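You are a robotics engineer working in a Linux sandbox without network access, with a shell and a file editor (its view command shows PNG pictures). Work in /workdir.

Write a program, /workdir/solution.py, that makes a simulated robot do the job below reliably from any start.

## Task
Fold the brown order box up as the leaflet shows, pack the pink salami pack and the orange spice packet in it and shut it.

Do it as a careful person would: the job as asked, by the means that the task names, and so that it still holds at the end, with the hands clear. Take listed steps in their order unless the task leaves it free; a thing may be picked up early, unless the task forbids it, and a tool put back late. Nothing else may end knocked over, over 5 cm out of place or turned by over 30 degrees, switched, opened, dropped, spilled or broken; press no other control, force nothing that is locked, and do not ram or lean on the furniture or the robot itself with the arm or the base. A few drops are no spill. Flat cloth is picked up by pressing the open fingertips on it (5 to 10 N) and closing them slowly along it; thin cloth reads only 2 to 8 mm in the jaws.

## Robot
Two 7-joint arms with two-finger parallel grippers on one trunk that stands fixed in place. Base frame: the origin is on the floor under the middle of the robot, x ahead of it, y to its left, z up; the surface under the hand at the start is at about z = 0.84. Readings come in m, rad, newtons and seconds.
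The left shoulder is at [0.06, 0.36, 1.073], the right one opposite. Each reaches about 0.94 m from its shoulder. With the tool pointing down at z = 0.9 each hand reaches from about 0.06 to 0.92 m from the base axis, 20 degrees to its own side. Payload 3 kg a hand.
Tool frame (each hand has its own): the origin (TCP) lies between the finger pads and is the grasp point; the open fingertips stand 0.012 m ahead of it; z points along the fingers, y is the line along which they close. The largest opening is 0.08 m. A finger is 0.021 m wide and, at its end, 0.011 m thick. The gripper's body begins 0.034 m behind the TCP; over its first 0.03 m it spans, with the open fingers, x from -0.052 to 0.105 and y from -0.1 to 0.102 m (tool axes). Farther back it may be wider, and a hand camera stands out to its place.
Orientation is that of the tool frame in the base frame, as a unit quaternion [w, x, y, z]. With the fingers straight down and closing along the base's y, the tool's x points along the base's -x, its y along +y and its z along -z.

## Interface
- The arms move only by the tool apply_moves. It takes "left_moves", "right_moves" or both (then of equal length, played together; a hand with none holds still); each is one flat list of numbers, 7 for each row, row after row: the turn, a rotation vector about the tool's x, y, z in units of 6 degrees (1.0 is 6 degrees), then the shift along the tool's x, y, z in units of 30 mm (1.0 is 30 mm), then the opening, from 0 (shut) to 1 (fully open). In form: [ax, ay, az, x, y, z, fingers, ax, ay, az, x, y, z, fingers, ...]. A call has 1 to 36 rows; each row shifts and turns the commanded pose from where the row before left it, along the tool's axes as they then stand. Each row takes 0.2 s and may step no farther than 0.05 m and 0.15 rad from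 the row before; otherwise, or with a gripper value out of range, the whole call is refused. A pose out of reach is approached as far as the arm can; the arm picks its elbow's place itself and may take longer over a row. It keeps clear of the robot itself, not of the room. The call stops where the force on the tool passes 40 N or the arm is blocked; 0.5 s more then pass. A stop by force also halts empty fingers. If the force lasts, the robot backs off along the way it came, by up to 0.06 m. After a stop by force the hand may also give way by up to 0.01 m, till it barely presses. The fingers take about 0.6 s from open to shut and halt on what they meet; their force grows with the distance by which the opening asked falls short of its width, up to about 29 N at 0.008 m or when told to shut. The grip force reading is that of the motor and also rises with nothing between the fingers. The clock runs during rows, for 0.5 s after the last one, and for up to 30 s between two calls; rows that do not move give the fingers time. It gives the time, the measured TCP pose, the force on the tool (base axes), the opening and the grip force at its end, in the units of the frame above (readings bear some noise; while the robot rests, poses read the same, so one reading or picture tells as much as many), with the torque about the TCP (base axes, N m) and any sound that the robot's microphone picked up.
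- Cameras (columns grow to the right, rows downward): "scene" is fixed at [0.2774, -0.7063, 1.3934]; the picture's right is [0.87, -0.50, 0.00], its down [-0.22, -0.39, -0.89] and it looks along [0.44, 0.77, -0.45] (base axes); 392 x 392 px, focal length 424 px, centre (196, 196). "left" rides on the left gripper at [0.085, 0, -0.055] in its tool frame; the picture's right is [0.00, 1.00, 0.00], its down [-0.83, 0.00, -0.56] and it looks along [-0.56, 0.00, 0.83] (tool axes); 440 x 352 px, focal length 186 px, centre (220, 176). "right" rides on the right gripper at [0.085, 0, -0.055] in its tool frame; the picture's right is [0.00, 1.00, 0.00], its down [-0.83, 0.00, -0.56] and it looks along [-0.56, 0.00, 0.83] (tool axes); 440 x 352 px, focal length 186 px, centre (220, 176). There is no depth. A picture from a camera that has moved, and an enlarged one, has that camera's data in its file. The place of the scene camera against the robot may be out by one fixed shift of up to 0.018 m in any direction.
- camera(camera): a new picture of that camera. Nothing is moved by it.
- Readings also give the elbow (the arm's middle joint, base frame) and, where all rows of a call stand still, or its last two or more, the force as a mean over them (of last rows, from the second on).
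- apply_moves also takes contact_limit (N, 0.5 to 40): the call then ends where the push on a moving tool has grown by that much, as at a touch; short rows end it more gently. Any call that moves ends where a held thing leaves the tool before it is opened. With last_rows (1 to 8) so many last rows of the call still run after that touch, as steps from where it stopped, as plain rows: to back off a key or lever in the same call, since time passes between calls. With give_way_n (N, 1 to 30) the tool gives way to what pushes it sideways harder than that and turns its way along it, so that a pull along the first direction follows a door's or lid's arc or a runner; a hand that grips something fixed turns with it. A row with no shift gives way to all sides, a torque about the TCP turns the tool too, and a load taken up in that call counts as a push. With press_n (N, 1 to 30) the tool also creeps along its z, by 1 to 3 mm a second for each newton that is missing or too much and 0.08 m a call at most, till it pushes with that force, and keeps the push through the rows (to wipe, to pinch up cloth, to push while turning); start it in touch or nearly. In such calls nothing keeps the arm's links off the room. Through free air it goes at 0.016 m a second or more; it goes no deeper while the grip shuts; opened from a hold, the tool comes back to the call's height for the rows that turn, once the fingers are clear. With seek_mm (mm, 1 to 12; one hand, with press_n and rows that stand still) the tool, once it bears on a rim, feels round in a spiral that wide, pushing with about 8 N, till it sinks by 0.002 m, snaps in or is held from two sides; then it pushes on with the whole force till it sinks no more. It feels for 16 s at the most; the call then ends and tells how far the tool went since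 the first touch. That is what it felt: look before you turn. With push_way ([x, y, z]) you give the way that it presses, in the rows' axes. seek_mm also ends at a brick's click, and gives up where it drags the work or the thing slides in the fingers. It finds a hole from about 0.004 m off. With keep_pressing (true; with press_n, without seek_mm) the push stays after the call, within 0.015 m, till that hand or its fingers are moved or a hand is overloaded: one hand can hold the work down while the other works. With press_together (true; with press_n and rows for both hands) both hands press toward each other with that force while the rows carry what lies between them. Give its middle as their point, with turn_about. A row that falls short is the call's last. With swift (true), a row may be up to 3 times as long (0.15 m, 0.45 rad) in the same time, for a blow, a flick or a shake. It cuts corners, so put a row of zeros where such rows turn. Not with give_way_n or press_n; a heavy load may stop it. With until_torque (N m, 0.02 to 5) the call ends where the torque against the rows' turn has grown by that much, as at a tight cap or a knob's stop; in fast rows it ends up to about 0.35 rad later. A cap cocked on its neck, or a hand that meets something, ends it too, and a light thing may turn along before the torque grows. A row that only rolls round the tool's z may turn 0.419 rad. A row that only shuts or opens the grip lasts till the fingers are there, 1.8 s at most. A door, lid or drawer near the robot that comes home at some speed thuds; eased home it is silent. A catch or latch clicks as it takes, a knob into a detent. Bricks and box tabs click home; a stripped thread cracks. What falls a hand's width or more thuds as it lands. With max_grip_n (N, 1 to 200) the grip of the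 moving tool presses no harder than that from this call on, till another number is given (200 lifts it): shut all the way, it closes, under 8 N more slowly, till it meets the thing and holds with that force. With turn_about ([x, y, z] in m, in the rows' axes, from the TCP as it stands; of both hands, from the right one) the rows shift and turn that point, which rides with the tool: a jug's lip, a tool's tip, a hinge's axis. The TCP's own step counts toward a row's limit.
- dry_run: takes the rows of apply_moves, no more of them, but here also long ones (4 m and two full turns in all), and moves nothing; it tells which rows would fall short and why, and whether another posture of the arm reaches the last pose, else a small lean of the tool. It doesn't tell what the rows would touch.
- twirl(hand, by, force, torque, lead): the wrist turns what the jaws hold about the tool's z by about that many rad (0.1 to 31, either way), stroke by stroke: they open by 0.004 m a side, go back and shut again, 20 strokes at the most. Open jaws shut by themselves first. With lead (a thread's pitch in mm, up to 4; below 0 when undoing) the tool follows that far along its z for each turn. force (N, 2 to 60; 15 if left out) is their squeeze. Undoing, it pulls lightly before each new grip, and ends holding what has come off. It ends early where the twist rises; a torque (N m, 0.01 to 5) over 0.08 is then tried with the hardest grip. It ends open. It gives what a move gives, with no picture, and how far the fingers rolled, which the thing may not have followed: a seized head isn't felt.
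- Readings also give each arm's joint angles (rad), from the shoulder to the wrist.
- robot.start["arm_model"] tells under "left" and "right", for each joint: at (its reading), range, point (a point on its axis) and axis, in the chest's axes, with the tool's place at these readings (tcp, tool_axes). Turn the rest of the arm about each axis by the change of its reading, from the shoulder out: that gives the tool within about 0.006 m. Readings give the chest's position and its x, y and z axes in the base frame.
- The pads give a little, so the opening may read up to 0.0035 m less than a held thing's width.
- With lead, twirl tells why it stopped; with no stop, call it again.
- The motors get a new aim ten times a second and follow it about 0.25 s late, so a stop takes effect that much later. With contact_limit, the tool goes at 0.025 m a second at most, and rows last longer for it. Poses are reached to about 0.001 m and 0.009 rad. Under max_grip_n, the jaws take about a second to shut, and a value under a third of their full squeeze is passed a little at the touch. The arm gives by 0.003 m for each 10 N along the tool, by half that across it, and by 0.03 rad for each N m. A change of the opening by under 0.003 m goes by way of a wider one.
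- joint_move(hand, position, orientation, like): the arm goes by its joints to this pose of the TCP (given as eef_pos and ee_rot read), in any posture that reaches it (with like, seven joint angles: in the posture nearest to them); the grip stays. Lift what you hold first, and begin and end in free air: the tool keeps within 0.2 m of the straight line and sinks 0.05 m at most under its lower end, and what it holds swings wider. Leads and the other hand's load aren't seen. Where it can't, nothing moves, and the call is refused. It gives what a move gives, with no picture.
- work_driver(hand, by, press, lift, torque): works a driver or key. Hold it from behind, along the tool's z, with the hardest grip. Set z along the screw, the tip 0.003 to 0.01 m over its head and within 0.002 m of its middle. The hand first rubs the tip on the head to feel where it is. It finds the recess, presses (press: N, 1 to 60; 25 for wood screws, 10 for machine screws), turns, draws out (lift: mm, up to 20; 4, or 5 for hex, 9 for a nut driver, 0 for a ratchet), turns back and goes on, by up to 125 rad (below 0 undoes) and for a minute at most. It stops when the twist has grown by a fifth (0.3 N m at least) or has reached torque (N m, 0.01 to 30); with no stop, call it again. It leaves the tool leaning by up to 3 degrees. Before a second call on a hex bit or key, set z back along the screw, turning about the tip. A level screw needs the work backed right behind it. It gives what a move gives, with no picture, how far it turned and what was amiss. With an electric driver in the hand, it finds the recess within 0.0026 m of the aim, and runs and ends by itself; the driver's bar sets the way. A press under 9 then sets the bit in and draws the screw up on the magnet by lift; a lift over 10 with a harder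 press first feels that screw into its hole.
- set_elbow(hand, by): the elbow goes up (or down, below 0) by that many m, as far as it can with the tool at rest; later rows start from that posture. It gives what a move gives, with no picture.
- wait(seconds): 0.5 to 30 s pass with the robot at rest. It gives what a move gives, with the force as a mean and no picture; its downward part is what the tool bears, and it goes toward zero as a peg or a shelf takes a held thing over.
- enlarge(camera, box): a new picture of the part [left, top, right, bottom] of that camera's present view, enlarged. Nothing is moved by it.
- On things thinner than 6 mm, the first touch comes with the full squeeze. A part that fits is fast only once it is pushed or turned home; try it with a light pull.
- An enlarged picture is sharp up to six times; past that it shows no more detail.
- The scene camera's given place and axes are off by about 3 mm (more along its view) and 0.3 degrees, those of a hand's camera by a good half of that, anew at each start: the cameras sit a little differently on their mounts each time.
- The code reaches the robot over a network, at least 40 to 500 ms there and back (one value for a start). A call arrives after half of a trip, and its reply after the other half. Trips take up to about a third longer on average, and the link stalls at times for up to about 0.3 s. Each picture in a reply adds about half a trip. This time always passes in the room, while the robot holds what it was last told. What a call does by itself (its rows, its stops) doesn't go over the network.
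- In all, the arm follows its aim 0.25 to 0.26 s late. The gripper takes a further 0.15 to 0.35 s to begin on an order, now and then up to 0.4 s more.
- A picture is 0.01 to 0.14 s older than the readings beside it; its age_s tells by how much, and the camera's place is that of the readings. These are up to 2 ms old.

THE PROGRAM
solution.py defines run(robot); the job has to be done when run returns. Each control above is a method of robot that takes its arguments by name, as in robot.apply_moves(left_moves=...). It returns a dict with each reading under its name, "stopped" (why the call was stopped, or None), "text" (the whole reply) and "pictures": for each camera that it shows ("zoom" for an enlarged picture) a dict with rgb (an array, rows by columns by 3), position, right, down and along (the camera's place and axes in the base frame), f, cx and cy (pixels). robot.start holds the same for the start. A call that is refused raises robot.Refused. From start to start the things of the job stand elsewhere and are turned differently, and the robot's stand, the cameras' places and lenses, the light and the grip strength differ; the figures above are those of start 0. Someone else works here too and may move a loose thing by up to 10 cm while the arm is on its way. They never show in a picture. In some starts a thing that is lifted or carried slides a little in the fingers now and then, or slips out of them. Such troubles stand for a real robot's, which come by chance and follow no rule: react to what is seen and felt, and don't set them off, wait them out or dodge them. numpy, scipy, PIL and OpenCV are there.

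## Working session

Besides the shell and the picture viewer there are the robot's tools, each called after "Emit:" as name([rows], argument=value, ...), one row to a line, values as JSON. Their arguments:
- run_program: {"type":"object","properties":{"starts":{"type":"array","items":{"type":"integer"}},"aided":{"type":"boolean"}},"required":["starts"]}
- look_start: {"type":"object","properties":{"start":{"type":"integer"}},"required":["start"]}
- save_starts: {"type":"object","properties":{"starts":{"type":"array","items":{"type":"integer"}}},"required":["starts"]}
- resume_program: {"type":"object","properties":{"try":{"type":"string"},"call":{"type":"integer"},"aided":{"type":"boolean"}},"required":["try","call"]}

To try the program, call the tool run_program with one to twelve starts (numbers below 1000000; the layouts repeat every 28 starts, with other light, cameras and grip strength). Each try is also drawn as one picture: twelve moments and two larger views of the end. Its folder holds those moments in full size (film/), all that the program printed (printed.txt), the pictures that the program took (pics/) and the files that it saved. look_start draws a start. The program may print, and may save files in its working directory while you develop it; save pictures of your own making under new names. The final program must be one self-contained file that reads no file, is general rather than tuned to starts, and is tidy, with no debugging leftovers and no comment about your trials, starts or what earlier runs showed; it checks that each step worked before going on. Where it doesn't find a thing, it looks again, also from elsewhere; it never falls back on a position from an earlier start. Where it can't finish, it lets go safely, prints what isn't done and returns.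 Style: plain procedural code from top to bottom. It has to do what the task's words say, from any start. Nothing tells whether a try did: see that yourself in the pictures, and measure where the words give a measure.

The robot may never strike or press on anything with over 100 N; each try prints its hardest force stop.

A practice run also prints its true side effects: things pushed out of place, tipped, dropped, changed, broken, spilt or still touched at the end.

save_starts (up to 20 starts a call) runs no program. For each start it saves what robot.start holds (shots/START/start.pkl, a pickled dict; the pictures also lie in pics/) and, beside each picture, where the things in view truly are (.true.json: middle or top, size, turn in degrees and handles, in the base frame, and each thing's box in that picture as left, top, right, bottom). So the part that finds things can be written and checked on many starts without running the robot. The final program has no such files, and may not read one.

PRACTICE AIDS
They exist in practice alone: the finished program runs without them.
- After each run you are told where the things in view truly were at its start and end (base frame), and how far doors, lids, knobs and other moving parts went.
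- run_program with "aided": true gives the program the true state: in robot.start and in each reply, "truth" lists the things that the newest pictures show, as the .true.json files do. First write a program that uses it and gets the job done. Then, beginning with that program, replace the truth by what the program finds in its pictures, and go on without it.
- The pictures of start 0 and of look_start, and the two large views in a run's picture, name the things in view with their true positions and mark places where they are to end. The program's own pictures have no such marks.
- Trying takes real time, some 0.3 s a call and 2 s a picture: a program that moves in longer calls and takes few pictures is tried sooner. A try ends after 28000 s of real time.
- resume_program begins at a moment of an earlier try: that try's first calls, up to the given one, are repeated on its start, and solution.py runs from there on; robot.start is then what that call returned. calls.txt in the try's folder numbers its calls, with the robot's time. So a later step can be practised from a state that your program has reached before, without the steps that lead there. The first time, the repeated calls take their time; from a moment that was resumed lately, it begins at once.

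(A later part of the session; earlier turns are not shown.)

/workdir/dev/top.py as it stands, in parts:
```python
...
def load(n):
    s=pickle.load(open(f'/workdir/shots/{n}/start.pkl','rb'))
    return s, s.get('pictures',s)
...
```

```bash
cd /workdir; cat dev/p5_lid.py
```

```text
# ---------------------------------------------------------------- the lid's flaps

def lid_point(elevation, u, radius, inward=0):
    """A point of the lid's plane for a lid that rises at `elevation` from straight back."""
    return lid_hinge(state['back wall']) + rot_x(elevation) @ [u, radius, inward]


def lid_elevation():
    return state['back wall'] + state['lid']


def fold_wing(robot, side):
    """Raise the lid by its wing, pinch the wing and turn it in, then smooth it down onto the lid."""
    def under(u, v, z, opening=80):
        return put([side * u, v, z], tool(90 - 90 * side, 45), opening, (0, -side * opening / 2, 12))

    def pinched(elevation, angle, opening=0):
        axes = rot_x(elevation) @ rot_y(-side * angle)
        point = lid_point(elevation, side * 77, 53) + axes @ [side * 37, 0, 0]
        return put(point, axes @ rot_x(-90) @ tool(90 - 90 * side, 52), opening, (0, 0, 0))

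    def smoothing(elevation, angle, distance, opening=56):
        point = lid_point(elevation, side * 77, 48) + rot_x(elevation) @ rot_y(-side * angle) @ [side * distance, 0, -1.5]
        return put(point, rot_y(side * 18) @ tool(-90, 15), opening, (0, -side * opening / 2, 12))

    low = lid_point(lid_elevation(), 0, 67) - 30 * UP
    high = lid_hinge(state['back wall']) + [0, 14, 44]
    move(robot, side, under(170, low[1], low[2] + 90), under(150, low[1], low[2] + 10), step=40)
    move(robot, side, under(112, *low[1:]), step=15)
    move(robot, side, *[under(112 - 8 * t, low[1] + (high[1] - low[1]) * t, low[2] + (high[2] - low[2]) * sin(90 * t), 80 - 48 * t)
                        for t in np.linspace(0, 1, 9)[1:]])
    move(robot, side, pinched(78, 0, 24), step=10)
    pinch(robot, side, 'wing')
    move(robot, side, *[pinched(np.interp(t, (0, 0.4, 1), (78, 48, 55)), 90 * t) for t in np.linspace(0, 1, 17)[1:]], swing=8)
    grip(robot, side, 12)
    move(robot, side, smoothing(48, 90, 30, 24), smoothing(40, 105, 32), smoothing(28, 125, 36), step=6)
    move(robot, side, smoothing(15, 145, 40), smoothing(7, 163, 41), step=6)
    move(robot, side, smoothing(12, 150, 38), smoothing(25, 120, 35), smoothing(32, 85, 35), step=4)
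    move(robot, side, smoothing(35, 75, 40), smoothing(35, 80, 80))
    move(robot, side, shifted(side, [side * 80, -30, 80]))


def fold_tuck(robot):
    """Raise the lid, pinch the tuck and fold it in while the lid goes back again."""
    axes = tool(180, 10)

    def behind(elevation, radius, opening=48, gap=0):
        return put(lid_point(elevation, -25, radius) + [0, gap + 1.5, 0], axes, opening, (0, opening / 2, 0))

    def pinched(elevation, angle, opening=0):
        point = lid_point(elevation, -25, 89.7) + rot_x(elevation + angle) @ [0, 44, 0]
        return put(point, rot_x(elevation + angle - 90) @ axes, opening, (0, 0, 0))

    now = lid_elevation()
    move(robot, LEFT, behind(60, 210), behind(now, 175), behind(now - 6, 144, gap=10), step=40)
    move(robot, LEFT, *[behind(e, np.interp(e, (now, 80), (138, 132)), np.interp(e, (55, 80), (48, 24)))
                        for e in np.linspace(now - 6, 78, 11)])
    move(robot, LEFT, pinched(78, 3, 24), step=10)
    pinch(robot, LEFT, 'tuck')
    move(robot, LEFT, *[pinched(78 - 73 * t, 3 + 107 * t) for t in np.linspace(0, 1, 16)[1:]])
    move(robot, LEFT, *[pinched(5 + 25 * t, 110 - 50 * t) for t in np.linspace(0, 1, 11)[1:]])
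    grip(robot, LEFT, 30)
    move(robot, LEFT, backed_off(aim[LEFT], 50))


def take_side_wall(robot, side):
    """Hold the box by a side wall, unless the hand does so already."""
    if reading[side]['force'][2] < 8:
        move(robot, side, wall_pose(side, 130, 24), wall_pose(side, 75, 24), step=40)
        hold_side_wall(robot, side)


def prepare_right_wing(robot):
    take_side_wall(robot, LEFT)
    look(robot, [RIGHT])
    if state['wing', RIGHT] < 85:
        fold_wing(robot, RIGHT)
    release(robot, LEFT, 24)
    look(robot, BOTH, {('wing', RIGHT): 97})
    require(state['wing', RIGHT] > 82, 'the right wing does not stay folded')


def prepare_left_wing(robot):
    take_side_wall(robot, RIGHT)
    look(robot, [LEFT])
    if state['wing', LEFT] < 85:
        fold_wing(robot, LEFT)
    look(robot, [LEFT], {('wing', LEFT): 97})
    require(state['wing', LEFT] > 82, 'the left wing does not stay folded')


def prepare_tuck(robot):
    take_side_wall(robot, RIGHT)
    if state['tuck'] < 35:
        fold_tuck(robot)
    release(robot, RIGHT, 24)
    look(robot, BOTH, {'tuck': 55})
    require(state['tuck'] > 35, 'the tuck does not stay folded')


# ---------------------------------------------------------------- packing

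def grasp_pose(middle, direction, height, opening):
    """The right hand upright across a packet, with its camera toward the robot's right."""
    return np.array([*middle, scene['height'] + height]), tool((direction - 20) % 180 - 160), opening


def pick_up(robot, name):
    length, width = PACKETS[name]
    found = search_packet(robot, name)[1]
    for _ in range(4):
        move(robot, RIGHT, grasp_pose(*found, PACKET_TOP + 90, 80), step=40)
        closer = find_packet(take_view(robot, RIGHT), name, length, width) or search_packet(robot, name)[1]
        moved, found = np.linalg.norm(closer[0] - found[0]), closer
        if moved < 10:
            break
    scene[name] = found[0]
    move(robot, RIGHT, grasp_pose(*found, PACKET_TOP + 30, width + 20), grasp_pose(*found, PACKET_TOP + 1, width + 20), step=12)
    grip(robot, RIGHT, 0, max_grip_n=25)
    require(abs(reading[RIGHT]['opening'] - width) < 7, f'the right hand did not get hold of the {name}')


def pack(robot, name, floor):
    """Lay a packet lengthwise into the box, on what lies `floor` above the counter there."""
    width = PACKETS[name][1]
    pick_up(robot, name)
    move(robot, RIGHT, backed_off(aim[RIGHT], 80), step=15)
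    look(robot, [LEFT])
    middle = (state['front wall'] - state['back wall']) / 2 + 4
    axes = rot_x(7) @ tool(0)
    move(robot, RIGHT, put([190, -10, 95], axes), put([0, middle - 5, 95], axes), step=20)
    require(reading[RIGHT]['opening'] > width - 7, f'the {name} slipped out of the hand')
    move(robot, RIGHT, put([0, middle, max(47, floor + 10)], axes), step=8)
    grip(robot, RIGHT, width + 6, max_grip_n=200)
    move(robot, RIGHT, backed_off(aim[RIGHT], 60), step=15)


def pack_salami(robot):
    pack(robot, 'salami pack', 3)


def pack_spice(robot):
    pack(robot, 'spice packet', 21)


# ---------------------------------------------------------------- shutting

def hold_wall_top(robot):
    """Hold the box down with the right fingertips, clear of the lid's way."""
    def fingers(u, z):
        return put([u, -6, z], tool(0, 35), 56, (3, 0, 12))

    if reading[RIGHT]['force'][2] < 8:
        move(robot, RIGHT, fingers(150, 130), fingers(90, 80), step=40)
        move(robot, RIGHT, fingers(90, 66), step=10)
        bear_down(robot, RIGHT, 25)


def bring_lid_over(robot):
    """Push the lid over from behind, far enough that it stays half shut."""
    def finger(elevation, radius, gap=1.5):
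        hinge = lid_hinge(np.interp(elevation, (60, 180), (state['back wall'], 90)))
        return put(hinge + rot_x(elevation) @ [-10, radius, -gap], tool(180, 10), 0, (0, -11, 12))

    now = lid_elevation()
    behind = card_point('tuck', 0, 251)[1] + 25
    move(robot, LEFT, put([-10, behind + 11, 215], tool(180, 10)), step=40)
    move(robot, LEFT, put([-10, behind + 11, 130], tool(180, 10)), finger(now - 12, 104), step=20)
    stations = [(e, r) for e, r in ((45, 92), (60, 88), (90, 82), (105, 78), (125, 75), (146, 75), (160, 75), (171, 75)) if e > now]
    move(robot, LEFT, *[finger(*station) for station in stations], step=7)
    move(robot, LEFT, finger(155, 75), finger(135, 75), finger(120, 75), step=5)
    move(robot, LEFT, shifted(LEFT, [-30, 10, 70]))


def guide_tuck_in(robot):
    """Bend the tuck under with the near finger, and lower it behind the front wall."""
    def finger(back_wall, elevation, angle, distance, gap=0):
        point = (lid_hinge(back_wall) + rot_x(elevation) @ [-10, 89.7, 0]
                 + rot_x(elevation + angle) @ [0, distance, -1.5 - gap])
        return put(point, rot_x(6) @ tool(180), 80, (0, -40, 12))

    wall, now, tuck = state['back wall'], lid_elevation(), state['tuck']
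    move(robot, LEFT, backed_off(finger(wall, now, tuck, 38, 40), 30), finger(wall, now, tuck, 38, 8), step=30)
    move(robot, LEFT, finger(wall, (now + 136) / 2, 75, 37), finger(wall, 136, 92, 36), finger(85, 136, 100, 36),
         finger(81, 138, 108, 35), step=5)
    move(robot, LEFT, finger(81, 146, 106, 35), finger(81, 152, 104, 34), finger(82, 156, 102, 32), step=4)
    move(robot, LEFT, shifted(LEFT, [0, -10, 4]), step=3)
    move(robot, LEFT, shifted(LEFT, [0, 0, 60]))


def press_lid_down(robot):
    def finger(elevation, rise=0):
        return put(lid_point(elevation, -10, 72, -1.5) + rise * UP, tool(180), 0, (0, -11, 12))

    now = min(lid_elevation(), 176)
    move(robot, LEFT, finger(now, 60), finger(now, 6), step=30)
    move(robot, LEFT, *[finger(elevation) for elevation in np.linspace(now, 181, 9)], step=4)
    move(robot, LEFT, finger(181, 10), finger(181, 60), step=15)


def square_back_wall(robot):
    def finger(v, z):
        return put([-10, v, z], tool(180), 0, (0, -11, 12))

    move(robot, LEFT, finger(72, 110), finger(72, 52), step=25)
    move(robot, LEFT, finger(48, 52), step=3)
    move(robot, LEFT, finger(56, 52), step=2)
    move(robot, LEFT, finger(70, 52), finger(70, 110))


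def shut_lid(robot):
    look(robot, BOTH)
    hold_wall_top(robot)
    look(robot, [LEFT])
    if lid_elevation() < 120:
        bring_lid_over(robot)
        look(robot, [LEFT], {'back wall': 89, 'lid': 42, 'tuck': 55})
        require(lid_elevation() > 112, 'the lid does not stay half shut')
    if state['tuck'] < 80 and lid_elevation() < 150:
        guide_tuck_in(robot)
        look(robot, [LEFT], {'back wall': 86, 'lid': 68, 'tuck': 102})
        require(lid_elevation() > 146, 'the tuck did not go in behind the front wall')
    press_lid_down(robot)
    square_back_wall(robot)
    ease_off(robot, RIGHT)
    move(robot, RIGHT, shifted(RIGHT, [0, 0, 12]), shifted(RIGHT, [70, 0, 90]))
    look(robot, BOTH, {'back wall': 88, 'lid': 92, 'tuck': 88})
    require(abs(lid_elevation() - 180) < 6, 'the lid does not stay shut')


# ---------------------------------------------------------------- the job

def let_go(robot):
    """Open both hands and lift them clear."""
    for hand in BOTH:
        try:
            ease_off(robot, hand)
            grip(robot, hand, min(80, reading[hand]['opening'] + 16), max_grip_n=200)
            clear = max(0, scene['height'] + 220 - aim[hand][0][2])
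            move(robot, hand, backed_off(aim[hand], 40), backed_off(aim[hand], 40, clear), slack=150)
        except (Failed, robot.Refused) as trouble:
            print(f'while letting go: {trouble}')


def attempt(robot, step):
    """Do a step; where it fails, let go, look again and try anew."""
    for tries in range(3):
        try:
            if tries and step not in (survey, lay_blank_ready):
                look(robot, BOTH)
            step(robot)
            return True
        except (Failed, robot.Refused) as trouble:
            print(f'{step.__name__}: {trouble}')
            let_go(robot)
    return False


STEPS = [survey, lay_blank_ready, calibrate, raise_back_wall, fold_front_wall, build_right_side, build_left_side,
         prepare_right_wing, prepare_left_wing, prepare_tuck, pack_salami, pack_spice, shut_lid]


def begin(robot):
    note(robot.start)
    scene.update(height=840., bearing=0.)
    state.update(dict.fromkeys(CREASES, 0), x=0., y=0., yaw=0., blur=0.)
    state.update({('mount', hand, k): 0. for hand in BOTH for k in range(6)})
    for hand in BOTH:
        aim[hand] = (reading[hand]['place'], reading[hand]['axes'], 80)


def run(robot):
    begin(robot)
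    for number, step in enumerate(STEPS):
        if not attempt(robot, step):
            print('Not done:', ', '.join(left.__name__.replace('_', ' ') for left in STEPS[number:]))
            return
    print('The box is folded, packed and shut.')
```

```bash
cd /workdir; cat dev/lib0.py; cat dev/mk.sh dev/l.sh dev/last.sh dev/mont.py; ls runs/054_start14; head -30 runs/054_start14/calls.txt | cut -c1-200
```

```text
import numpy as np, cv2, time, pickle
from scipy.spatial.transform import Rotation as Rot
np.set_printoptions(precision=1, suppress=True, linewidth=200)
class Halt(Exception): pass
S = {}; TR={}
B = dict(c=np.array([0,0,0.84]),R=np.eye(3))
PIV={'front wall':(0,-46.4),'back wall':(0,46.4),'left outer wall':(-88.3,0),'right outer wall':(88.3,0)}
def Rz(a): return Rot.from_euler('z',a,degrees=True).as_matrix()
def Ry(a): return Rot.from_euler('y',a,degrees=True).as_matrix()
def Rx(a): return Rot.from_euler('x',a,degrees=True).as_matrix()
DOWN=np.array([[-1.,0,0],[0,1,0],[0,0,-1]])
def note(r):
    for h in ('left','right'):
        if h+'_eef_pos' in r:
            q=r[h+'_ee_rot']
            S[h]=dict(p=np.array(r[h+'_eef_pos']),R=Rot.from_quat([q[1],q[2],q[3],q[0]]).as_matrix(),w=r[h+'_gripper_width'],f=np.array(r.get(h+'_mean force',r[h+'_ft_force'])),g=S.get(h,{}).get('g',r[h+'_gripper_width']/0.08),q=r[h+'_joint angles'],gf=r[h+'_grasp_force'])
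    if 'truth' in r:
        tt=r['truth']
        tt=tt['things'] if isinstance(tt,dict) else tt
        for t in TR.values(): t['old']=True
        for t in tt: TR[t['name'].replace('brown order box ','')]=t
    S['r']=r
    return r
def true_frame(setit=True):
    b=TR['brown order box']; c=np.array(b['centre']); a=b['yaw']
    P=[];Q=[]
    for n,l in PIV.items():
        if n in TR and not TR[n].get('old'): P.append(l);Q.append(TR[n]['pivot'][:2])
    if len(P):
        Q=np.array(Q)-(np.array(P)/1000)@Rz(a)[:2,:2].T
        c[:2]=(Q.sum(0)+c[:2])/(len(P)+1)
    c[2]=0.84
    if setit: B['c']=c;B['R']=Rz(a)
    return c,a
def W(u,v,z): return B['c']+B['R']@np.array([u,v,z])/1000
def L(p): return (p-B['c'])@B['R']*1000
SH=lambda n:''.join(w[0] for w in n.split()).upper() if n not in('left wall top','right wall top') else n[0].upper()+'WT'
def angs():
    s=' '.join(f"{SH(n)}={t['now']:.0f}" for n,t in sorted(TR.items()) if 'now' in t and not t.get('old') and abs(t['now'])>0.6)
    b=TR.get('brown order box')
    if b and not b.get('old'): s+=f" | box {L(np.array(b['centre']))} yaw {b['yaw']} tilt {b.get('tilt')}"
    return s
def log(*a):
    with open('log.txt','a') as f: print(*a,file=f)
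def tip(h): return S[h]['p']+S[h]['R'][:,2]*0.012
def show(tag,hs=('left','right')):
    r=S['r']
    ex=[l for l in r['text'].split('\n') if not l.startswith(('left_','right_','chest','clock','taken')) and 'joints allow' not in l]
    log(f"{tag} t={r.get('clock')}",*[f"{h[0].upper()} tip{L(tip(h))} F{(S[h]['f']@B['R']).round(1)} w{S[h]['w']*1000:.1f}" for h in hs],'|',angs())
def pose(u,v,z,Rl,g,off=(0,0,12)):
    """tool point off (mm, tool axes) at box place u,v,z; Rl tool axes in the box frame"""
    R=B['R']@Rl
    return (W(u,v,z)-R@np.array(off)/1000,R,g)
def line(a,b,step=0.03,turn=0.12,n=None):
    rv=Rot.from_matrix(a[1].T@b[1]).as_rotvec()
    if n is None: n=int(max(1,np.ceil(np.linalg.norm(b[0]-a[0])/step),np.ceil(np.linalg.norm(rv)/turn)))
    return [(a[0]+(b[0]-a[0])*k/n,a[1]@Rot.from_rotvec(rv*k/n).as_matrix(),b[2]) for k in range(1,n+1)]
C={}
def meas(h): return (S[h]['p'],S[h]['R'],S[h]['g'])
def here(h): return C.get(h) or meas(h)
def path(h,ways,**k):
    out=[];a=here(h)
    for b in ways: out+=line(a,b,**k);a=b
    return out
def rows(a,ps):
    out=[]
    for b in ps:
        out+=list(Rot.from_matrix(a[1].T@b[1]).as_rotvec()/np.radians(6))+list(a[1].T@(b[0]-a[0])/0.03)+[min(1,max(0,b[2]))];a=b
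    return [float(x) for x in out]
def play(robot,left=None,right=None,**k):
    P={h:path(h,p,step=0.048,turn=0.145) for h,p in (('left',left),('right',right)) if p}
    n=max(len(p) for p in P.values())
    for p in P.values(): p+=[p[-1]]*(n-len(p))
    for i in range(0,n,36):
        r=robot.apply_moves(**{h+'_moves':rows(here(h) if i==0 else p[i-1],p[i:i+36]) for h,p in P.items()},**k)
        for h,p in P.items(): S[h]['g']=p[i:i+36][-1][2]
        note(r)
        ex=[l for l in r['text'].split('\n') if not l.startswith(('left_','right_','chest','clock','taken')) and 'force on the tool changed' not in l and 'times;' not in l and 'stops so far' not in l and 'joints allow' not in l and l.strip()]
        if ex: log('   !!',[e[:110] for e in ex])
        for h,p in P.items():
            C[h]=p[i:i+36][-1]
            if r['stopped'] or 'out of reach' in r['text']: C[h]=meas(h)
            elif 'press_n' in k:
                m=meas(h); C[h]=(m[0]-S[h]['f']*np.array([.15,.15,.3])/1000,C[h][1],m[2])
        if r['stopped'] and 'contact_limit' not in k: show('STOP'); raise Halt
        if r['stopped']: break
    return r
def go(robot,h,*ways,step=0.03,turn=0.12,n=None,**k):
    return play(robot,**{h:path(h,ways,step=step,turn=turn,n=n)},**k)
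def shift(h,du,dv,dz,g=None):
    return (here(h)[0]+B['R']@np.array([du,dv,dz])/1000,here(h)[1],S[h]['g'] if g is None else g)
def look(robot,c='scene'): return note(robot.camera(camera=c))
def zoom(robot,c,p,half=0.15):
    pic=LAST.get(c) if c=='scene' else None
    if pic is None: pic=LAST[c]=robot.camera(camera=c)['pictures'][c]
    d=p-pic['position'];z=d@pic['along'];x=pic['cx']+pic['f']*(d@pic['right'])/z;y=pic['cy']+pic['f']*(d@pic['down'])/z;s=pic['f']*half/z
    H,Wd=pic['rgb'].shape[:2]
    return note(robot.enlarge(camera=c,box=[int(max(0,x-s)),int(max(0,y-s)),int(min(Wd,x+s)),int(min(H,y+s))]))
LAST={}
def tool(az,lean=0,side=0):
    """fingers down, camera side toward azimuth az (box frame); lean: hand tips toward the camera side (deg); side: tips about tool x"""
    return Rz(az)@np.diag([1.,-1,-1])@Ry(-lean)@Rx(side) if True else None
def Fb(h): return S[h]['f']@B['R']
def still(robot,t=0.5): return note(robot.wait(seconds=t))
def press(robot,h,force,n=6):
    """keep pressing straight down"""
    R=here(h)[1]
    r=robot.apply_moves(**{h+'_moves':[0,0,0,0,0,0,S[h]['g']]*n},press_n=force,push_way=[float(x) for x in R.T@[0,0,-1]],keep_pressing=True)
    note(r);m=meas(h);C[h]=(m[0]-np.array([0,0,force*.00046]),R,m[2]);return r
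def hold(robot,h,u,v,Rl,g,off,force=22,z=3):
    """press tool point off on the card"""
    go(robot,h,pose(u,v,z+3,Rl,g,off),step=0.02)
    press(robot,h,force,8)
    show('hold '+h,[h])
def err(h,ps): return ((S[h]['p']-ps[0])@B['R']*1000).round(1),np.degrees(Rot.from_matrix(ps[1].T@S[h]['R']).as_rotvec()).round(1)
def exact(robot,h,ps,**k):
    go(robot,h,ps,**k)
    for i in range(3):
        log('   err',*err(h,ps))
        if np.linalg.norm(S[h]['p']-ps[0])<0.0004: break
        C[h]=meas(h);go(robot,h,ps)
def pt(h,off): return L(S[h]['p']+S[h]['R']@np.array(off)/1000)
def R2(a): return np.array([[np.cos(a),-np.sin(a)],[np.sin(a),np.cos(a)]])
SHOULDER={'left':np.array([.06,.36]),'right':np.array([.06,-.36])}
HALF=[(12,-107.5),(85,-107.5),(102,-103.5),(127.5,-88.5),(127.5,-48),(149,-48),(216,-41.5),(216,41.5),(149,48),(127.5,48),(127.5,88.5),(102,103.5),(100,117),(128,147),(128,172),(77,190),(72,197),(72,232),(66,245),(52,251)]
OUT=np.array(HALF+[(-u,v) for u,v in HALF[::-1]],float)
COM=np.array([0,50.]);RHO=120.
PUSH=[(s*u,v,s*a,b) for s in(1,-1) for u,v,a,b in [(40,251,0,-1),(72,222,-1,0),(128,160,-1,0),(108,179,-.33,-.94),(127.5,-72,-1,0),(65,-107.5,0,1),(216,-22,-1,0),(216,22,-1,0),(198,42,0,-1),(198,-42,0,1),(155,44,0,-1),(155,-44,0,1)]]+[(0,251,0,-1)]
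def pushed(c,a,k,s):
    """blank pose after pushing edge place k by s mm"""
    p=np.array(PUSH[k][:2])-COM;n=np.array(PUSH[k][2:],float);m=p[0]*n[1]-p[1]*n[0]
    t=s/(1+m*m/RHO**2);w=t*m/RHO**2
    com=c+R2(a)@COM+R2(a+w/2)@n*t*np.sinc(w/2/np.pi)
    return com-R2(a+w)@COM,a+w
def plan_push(c,a,cg,ag,bad):
    cost=lambda c,a:np.sum((c+R2(a)@COM-cg-R2(ag)@COM)**2)+(RHO*(a-ag))**2*1.5+bad(c,a)
    best=(cost(c,a)*0.9,None,0)
    for k in range(len(PUSH)):
        for s in (6,12,20,30,45,60,80,100,125,150):
            c2,a2=pushed(c,a,k,s)
            if max(np.linalg.norm(x+R2(y)@(np.array(PUSH[k][:2])-20*np.array(PUSH[k][2:]))-SHOULDER['left']*1000) for x,y in((c,a),(c2,a2)))>790 or abs(a2-a)>0.6 or bad(c2,a2)>bad(c,a)+300: break
            best=min(best,(cost(c2,a2),k,s),key=lambda b:b[0])
    return best[1:]
def do_push(robot,k,s,z=0.6):
    c,a=B['c'][:2]*1000,np.arctan2(B['R'][1,0],B['R'][0,0]);Rw=Rz(180)@np.diag([1.,-1,-1])
    def at(s,gap,z):
        c2,a2=pushed(c,a,k,s);n=R2(a2)@PUSH[k][2:];p=c2+R2(a2)@PUSH[k][:2]-n*(gap+9*abs(n[0])+14*abs(n[1]))
        return (np.r_[p/1000,0.84+(z+12)/1000],Rw,0)
    go(robot,'left',at(0,8,40),step=0.045); go(robot,'left',at(0,8,6),at(0,8,z),step=0.02)
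    play(robot,left=[at(0,0,z)]+[at(x,0,z) for x in np.linspace(0,s,int(s/12)+2)[1:]]+[at(s,0,z),at(s,6,z),at(s,8,40)])
    return pushed(c,a,k,s)
def arrange(robot,cg,ag,edge,tray):
    def bad(c,a):
        P=c+OUT@R2(a).T
        return 100*max(0,135-np.linalg.norm(P-tray,axis=1).min())**2+100*max(0,edge+60-(c+R2(a)@COM)[0])**2
    for i in range(14):
        look(robot);true_frame();c,a=B['c'][:2]*1000,np.arctan2(B['R'][1,0],B['R'][0,0])
        log('blank',c,np.degrees(a))
        if np.linalg.norm(c-cg)<9 and abs(a-ag)<0.07: break
        k,s=plan_push(c,a,cg,ag,bad)
        if k is None: break
        c2,a2=do_push(robot,k,s); log('  push',PUSH[k],s,'expect',c2,round(np.degrees(a2)))
def cs(a): return np.cos(np.radians(a)),np.sin(np.radians(a))
def pplay(robot,h,ps,force,way):
    """rows with a steady push along way (box frame)"""
    return play(robot,**{h:ps},press_n=force,push_way=[float(x) for x in here(h)[1].T@B['R']@way])
def about(ps,piv,axis,a):
    """pose turned about a line of the box frame"""
    r=Rot.from_rotvec(B['R']@np.array(axis,float)*np.radians(a)).as_matrix();p=W(*piv)
    return (p+r@(ps[0]-p),r@ps[1],ps[2])
def grip(robot,h,g,**k):
    a=here(h);return play(robot,**{h:[(a[0],a[1],g)]},**k)
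def A(n):
    for k,t in TR.items():
        if 'now' in t and SH(k)==n: return t['now']
def side_poses(s):
    """named paths for side s (-1 left, +1 right), with the card angles expected"""
    n='L' if s<0 else 'R'; out=90-90*s; O={}
    def ysign(T,d): return 1 if T[:,1]@d>0 else -1
    # back ear: hand turns with the ear
    T=tool(out,lean=33); sy=ysign(T,[0,1,0])
    p0=pose(s*110,49,27,T,0.3,(0,12*sy,10))
    O['hook']=[(about(p0,(s*84.9,46.4,0),(0,0,-s),e),{n+'BE':e}) for e in (0,20,40,60,75)]
    T=tool(-90,lean=25); sy=ysign(T,[-s,0,0])
    O['stroke']=[(pose(s*a,36,30,T,0,(-9,14*sy,12)),{n+'BE':e}) for a,e in ((135,36),(100,36),(87,90),(62,155))]
    T=tool(-90); sy=ysign(T,[-s,0,0])
    O['front']=[(pose(s*a,v,27,T,0,(9,14*sy,12)),{n+'BE':87,n+'FE':e}) for a,v,e in ((103,-72,0),(103,-34,65),(62,-34,155))]
    e={n+'BE':87,n+'FE':87}
    O['lift']=[(pose(s*a,-22,z,T,0,(0,14*sy,12)),{**e,n+'WT':f,n+'IW':f,n+'OW':o}) for a,z,f,o in ((217,1,0,0),(200,45,16,8))]
    O['roll']=[(pose(s*a,-5,z,T,g,(0,(g*40+k)*sy,12)),{**e,n+'WT':f,n+'IW':f,n+'OW':o}) for a,z,g,k,f,o in ((155,90,.6,14,12,45),(82,112,.6,14,8,90),(52,66,.5,0,45,90),(62,25,.4,0,75,90),(80,25,.12,0,90,90))]
    return O
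def front_pose(s,a,lean=30,u=58):
    c,si=cs(a);return pose(s*u,-46.4-48*c,1.5+48*si,Rx(90-a)@tool(90-90*s,lean=lean),0,(0,0,0))
def quat(R): q=Rot.from_matrix(R).as_quat(); return [float(q[3]),*map(float,q[:3])]
def jmove(robot,h,ps,like):
    r=note(robot.joint_move(hand=h,position=[float(x) for x in ps[0]],orientation=quat(ps[1]),like=[float(x) for x in like])); C[h]=meas(h); log('   jmove',S[h]['q'],r['stopped']); return r
def back_off(ps,d,dz=0,g=None): return (ps[0]-ps[1][:,2]*d/1000+[0,0,dz/1000],ps[1],ps[2] if g is None else g)
def fpose(s,a,g=0,r=50,up=0):
    c,si=cs(a);return pose(s*62,-46.4-r*c,1.5+up+r*si,Rx(90-a)@tool(90-90*s,lean=35),g,(0,0,0))

def run(robot):
    try: note(robot.start); main(robot)
    except Halt: look(robot); show('halted')
cd /workdir; cat dev/lib0.py dev/steps.py dev/e.py > solution.py; python3 -m py_compile solution.py
sh /workdir/dev/last.sh | sed -E 's/[LR][BF]E=(8[89]|9[01]) //g;s/[LR]OW=(89|90) //g;s/t=None//;s/[LR]IW=(9[0-9]|10[0-2]) //g;s/tilt 0//;s/  +/ /g' | cut -c1-200
R=$(ls -d /workdir/runs/* | tail -1); cat $(find $R -name log.txt) | cut -c1-260
import sys
from PIL import Image
# mont.py out cols scale rot files...
out,cols,sc,rot=sys.argv[1],int(sys.argv[2]),float(sys.argv[3]),int(sys.argv[4])
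ims=[Image.open(f).convert('RGB').rotate(rot if ('scene' not in f) else 0) for f in sys.argv[5:]]
w=int(max(i.width for i in ims)*sc);h=int(max(i.height for i in ims)*sc)
W=Image.new('RGB',(w*cols,h*((len(ims)+cols-1)//cols)))
for k,i in enumerate(ims): W.paste(i.resize((int(i.width*sc),int(i.height*sc)),Image.LANCZOS),(w*(k%cols),h*(k//cols)))
W.save(out)
calls.txt
film
film.png
log.txt
pics
printed.txt
solution.py
1 0.1 s camera
2 0.2 s camera
3 3.1 s apply_moves
4 4.3 s apply_moves
5 7.8 s apply_moves
6 7.9 s camera
7 9.7 s apply_moves
8 10.9 s apply_moves
9 13.0 s apply_moves
10 13.1 s camera
11 14.5 s apply_moves
12 15.7 s apply_moves
13 17.5 s apply_moves
14 17.5 s camera
15 17.6 s camera
16 19.4 s apply_moves
17 22.1 s apply_moves
18 23.1 s apply_moves
19 25.2 s apply_moves
20 26.4 s apply_moves
21 27.2 s apply_moves
22 27.9 s apply_moves
23 28.7 s apply_moves
24 30.7 s apply_moves
25 32.3 s apply_moves
26 35.3 s apply_moves
27 35.3 s camera
28 38.3 s apply_moves
29 38.4 s camera
30 41.4 s apply_moves
```

```bash
cd /workdir; cat dev/arm.py; cat dev/t_vis.py; python3 - <<'E'
import pickle
d=pickle.load(open('shots/14/start.pkl','rb'))
print([k for k in d.keys()])
print(d['text'][:1500])
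import json
print(json.dumps(json.load(open([f for f in __import__('glob').glob('shots/14/pics/*left.true.json')][0])))[:2500])
E
```

```text
import numpy as np,pickle
from scipy.spatial.transform import Rotation as Rot
s=pickle.load(open('/workdir/shots/14/start.pkl','rb'));AM=s['arm_model'];CH=np.array(s['chest position'])
def fk(h,q):
    m=AM[h];R=np.eye(3);t=CH.copy();P=[];A=[]
    for i in range(7):
        p=np.array(m['point'][i]);a=np.array(m['axis'][i]);a=a/np.linalg.norm(a)
        P.append(R@p+t);A.append(R@a)
        r=Rot.from_rotvec(a*(q[i]-m['at'][i])).as_matrix()
        t=t+R@(p-r@p);R=R@r
    return R@np.array(m['tcp'])+t,R@np.array(m['tool_axes']).T,np.array(P),np.array(A)
def ik(h,p,R,q0,it=60):
    q=np.array(q0,float);lim=np.array(AM[h]['range'])
    for k in range(it):
        tp,tR,P,A=fk(h,q)
        e=np.r_[p-tp,0.3*Rot.from_matrix(R@tR.T).as_rotvec()]
        if np.linalg.norm(e)<2e-4: break
        J=np.r_[np.cross(A,tp-P).T,0.3*A.T]
        n=np.linalg.norm(e); e=e*min(1,0.05/n)
        q=np.clip(q+J.T@np.linalg.solve(J@J.T+1e-4*np.eye(6),e),lim[:,0],lim[:,1])
    tp,tR,P,A=fk(h,q)
    return q,np.linalg.norm(np.r_[p-tp,0.3*Rot.from_matrix(R@tR.T).as_rotvec()])
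def spheres(h,q):
    tp,tR,P,A=fk(h,q);out=[]
    f=A[4]*np.sign(A[4]@(P[4]-P[3]));b=A[5]*(1 if h=='right' else -1);z=tR[:,2]
    def cap(a,c,r,name):
        for t in np.linspace(0,1,max(2,int(np.linalg.norm(c-a)/0.015))): out.append((*(a+(c-a)*t),r,name))
    cap(P[3]-.06*A[3],P[3]+.06*A[3],.06,4);cap(P[4]-.31*f,P[4]-.21*f,.06,5)
    cap(P[4]-.2*f+.07*b,P[4]-.04*f+.08*b,.03,5.5);cap(P[4]+.07*b,P[4]+.071*b,.05,5.7)
    cap(P[4]-.01*b,P[4]+.05*b,.05,6);cap(tp-.26*z,tp-.14*z,.045,7)
    return np.array(out)
def gap(ql,qr):
    a=spheres('left',ql);b=spheres('right',qr)
    d=np.linalg.norm(a[:,None,:3]-b[None,:,:3],axis=2)-a[:,None,3]-b[None,:,3]
    i,j=np.unravel_index(d.argmin(),d.shape);return d[i,j]*1000,a[i,4],b[j,4]
import pickle,json,sys,time
exec(open('/workdir/dev/p1_model.py').read()+open('/workdir/dev/p2_vision.py').read())
from top import load,truth
PACKET_TOP=21
def init():
    state.clear(); state.update(dict.fromkeys(CREASES,0),x=600,y=200,yaw=-90,blur=0); scene['height']=840
    state.update({('mount',h,k):0 for h in BOTH for k in range(6)})
if __name__=='__main__':
  ims=[]
  for n in range(28):
    s,pics=load(n);T=truth(n);init();t0=time.time()
    v=make_view(pics['left'],LEFT); vr=make_view(pics['right'],RIGHT)
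    try:
        search_place([v],range(-180,180,8)); a=(state['x'],state['y'],state['yaw']); fit_edges([v],dict(x=30,y=30,yaw=10,blur=1))
    except Failed as e: print(n,e); continue
    b=T['brown order box']
    try: e=np.round(find_counter_edge(vr),1)
    except Failed: e=None
    pk=[]
    for nm,tn,l,w in (('salami pack','pink salami pack',110,48),('spice packet','orange spice packet',85,46)):
        r=find_packet(vr,nm,l,w); pk.append(None if r is None else (np.round(r[0]-np.array(T[tn]['centre'][:2])*1000).tolist(),round((r[1]-T[tn]['yaw']+90)%180-90)))
    print(n,'coarse',np.round([a[0]-state['x'],a[1]-state['y'],a[2]-state['yaw']]),'err',np.round([state['x']-b['centre'][0]*1000,state['y']-b['centre'][1]*1000,(state['yaw']-b['yaw']+180)%360-180,state['blur']],1),'cov %.2f'%covered([v]),'edge',e,pk,'%.1fs'%(time.time()-t0))
['stopped', 'text', 'clock', 'left_eef_pos', 'left_ee_rot', 'left_ft_force', 'left_wrist_torque', 'left_gripper_width', 'left_grasp_force', 'left_joint angles', 'left_elbow', 'right_eef_pos', 'right_ee_rot', 'right_ft_force', 'right_wrist_torque', 'right_gripper_width', 'right_grasp_force', 'right_joint angles', 'right_elbow', 'chest position', 'chest axes', 'pictures', 'arm_model']
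clock: 0.0
left_eef_pos: [0.4803, 0.2891, 1.1602]
left_ee_rot: [0.0, 0.0, 1.0, 0.0]
left_ft_force: [0.9, 0.2, -0.1]
left_wrist_torque: [-0.02, 0.0, 0.0]
left_gripper_width: 0.0799
left_grasp_force: 0.0
left_joint angles: [0.059, -0.422, 0.091, 2.274, 0.038, 1.288, 0.133]
left_elbow: [0.0037, 0.3536, 1.3928]
right_eef_pos: [0.5188, -0.1387, 1.0815]
right_ee_rot: [0.0, 0.0, 1.0, 0.0]
right_ft_force: [-0.7, 0.9, 0.0]
right_wrist_torque: [0.02, -0.02, -0.02]
right_gripper_width: 0.0799
right_grasp_force: 0.0
right_joint angles: [0.347, -0.12, 0.098, 2.182, 0.014, 1.08, 0.44]
right_elbow: [0.0991, -0.3381, 1.3988]
chest position: [-0.0, 0.0002, 1.0731]
chest axes: [[1.0, 0.0, 0.0], [0.0, 1.0, 0.0], [0.0, 0.0, 1.0]]
{"time_s": 0.0, "things": [{"name": "brown order box", "centre": [0.607, 0.181, 0.841], "size": [0.176, 0.093, 0.003], "yaw": -86.0, "tilt": 0, "foot_top_z": [0.84, 0.843], "box": [128, 139, 213, 179]}, {"name": "pink salami pack", "centre": [0.621, -0.201, 0.853], "size": [0.11, 0.048, 0.018], "yaw": -22.0, "tilt": 0, "foot_top_z": [0.844, 0.862], "box": [0, 145, 24, 190]}, {"name": "brown order box inside", "top": [0.611, 0.181, 0.843], "size": [0.132, 0.066], "yaw": -86.0}, {"name": "orange spice packet", "centre": [0.662, -0.13, 0.852], "size": [0.085, 0.046, 0.017], "yaw": -31.0, "tilt": 0, "foot_top_z": [0.844, 0.861], "box": [32, 164, 61, 199]}, {"name": "small steel tray", "centre": [0.639, -0.165, 0.846], "size": [0.17, 0.17, 0.012], "yaw": -26.0, "tilt": 0, "foot_top_z": [0.84, 0.852], "box": [0, 133, 70, 208]}, {"name": "brown order box right inner wall", "centre": [0.619, -0.004, 0.841], "handles": [[0.621, -0.027, 0.841]], "moves": "turns", "axis": [-1.0, -0.07, 0.0], "pivot": [0.617, 0.025, 0.841], "now": -0.0, "shut_open": [90.0, 0.0], "box": [73, 147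, 113, 180]}, {"name": "brown order box right wall top", "centre": [0.617, 0.028, 0.841], "moves": "turns", "axis": [-1.0, -0.07, 0.0], "pivot": [0.617, 0.032, 0.841], "now": -0.0, "shut_open": [90.0, 0.0], "box": [98, 147, 116, 180]}, {"name": "brown order box right front ear", "centre": [0.539, 0.071, 0.841], "handles": [[0.543, 0.057, 0.841]], "moves": "turns", "axis": [-1.0, -0.07, 0.0], "pivot": [0.535, 0.091, 0.841], "now": -0.0, "shut_open": [90.0, 0.0], "box": [102, 117, 129, 144]}, {"name": "brown order box left front ear", "centre": [0.525, 0.281, 0.841], "handles": [[0.528, 0.295, 0.841]], "moves": "turns", "axis": [1.0, 0.07, 0.0], "pivot": [0.524, 0.261, 0.841], "now": -0.0, "shut_open": [90.0, 0.0], "box": [205, 111, 227, 138]}, {"name": "brown order box right outer wall", "centre": [0.615, 0.062, 0.841], "moves": "turns", "axis": [-1.0, -0.07, 0.0], "pivot": [0.613, 0.093, 0.841], "now": -0.0, "shut_open": [90.0, 0.0], "box": [100, 143, 141, 181]}, {"name": "brown order box left outer wall", "centre": [0.599, 0.3, 0.841], "moves": "turns", "axis": [1.0, 0.07, 0.0], "pivot": [0.601, 0.269, 0.841], "now": -0.0, "shut_open": [90.0, 0.0], "box": [209, 137, 239, 176]}, {"name": "brown order box front wall", "centre": [0.531, 0.176, 0.841], "moves": "turns", "axis": [-0.07, 1.0, 0.0], "pivot": [0.561, 0.178, 0.841], "now": 0.0, "shut_open": [90.0, 0.0], "box": [119, 110, 208, 144]}, {"n
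```

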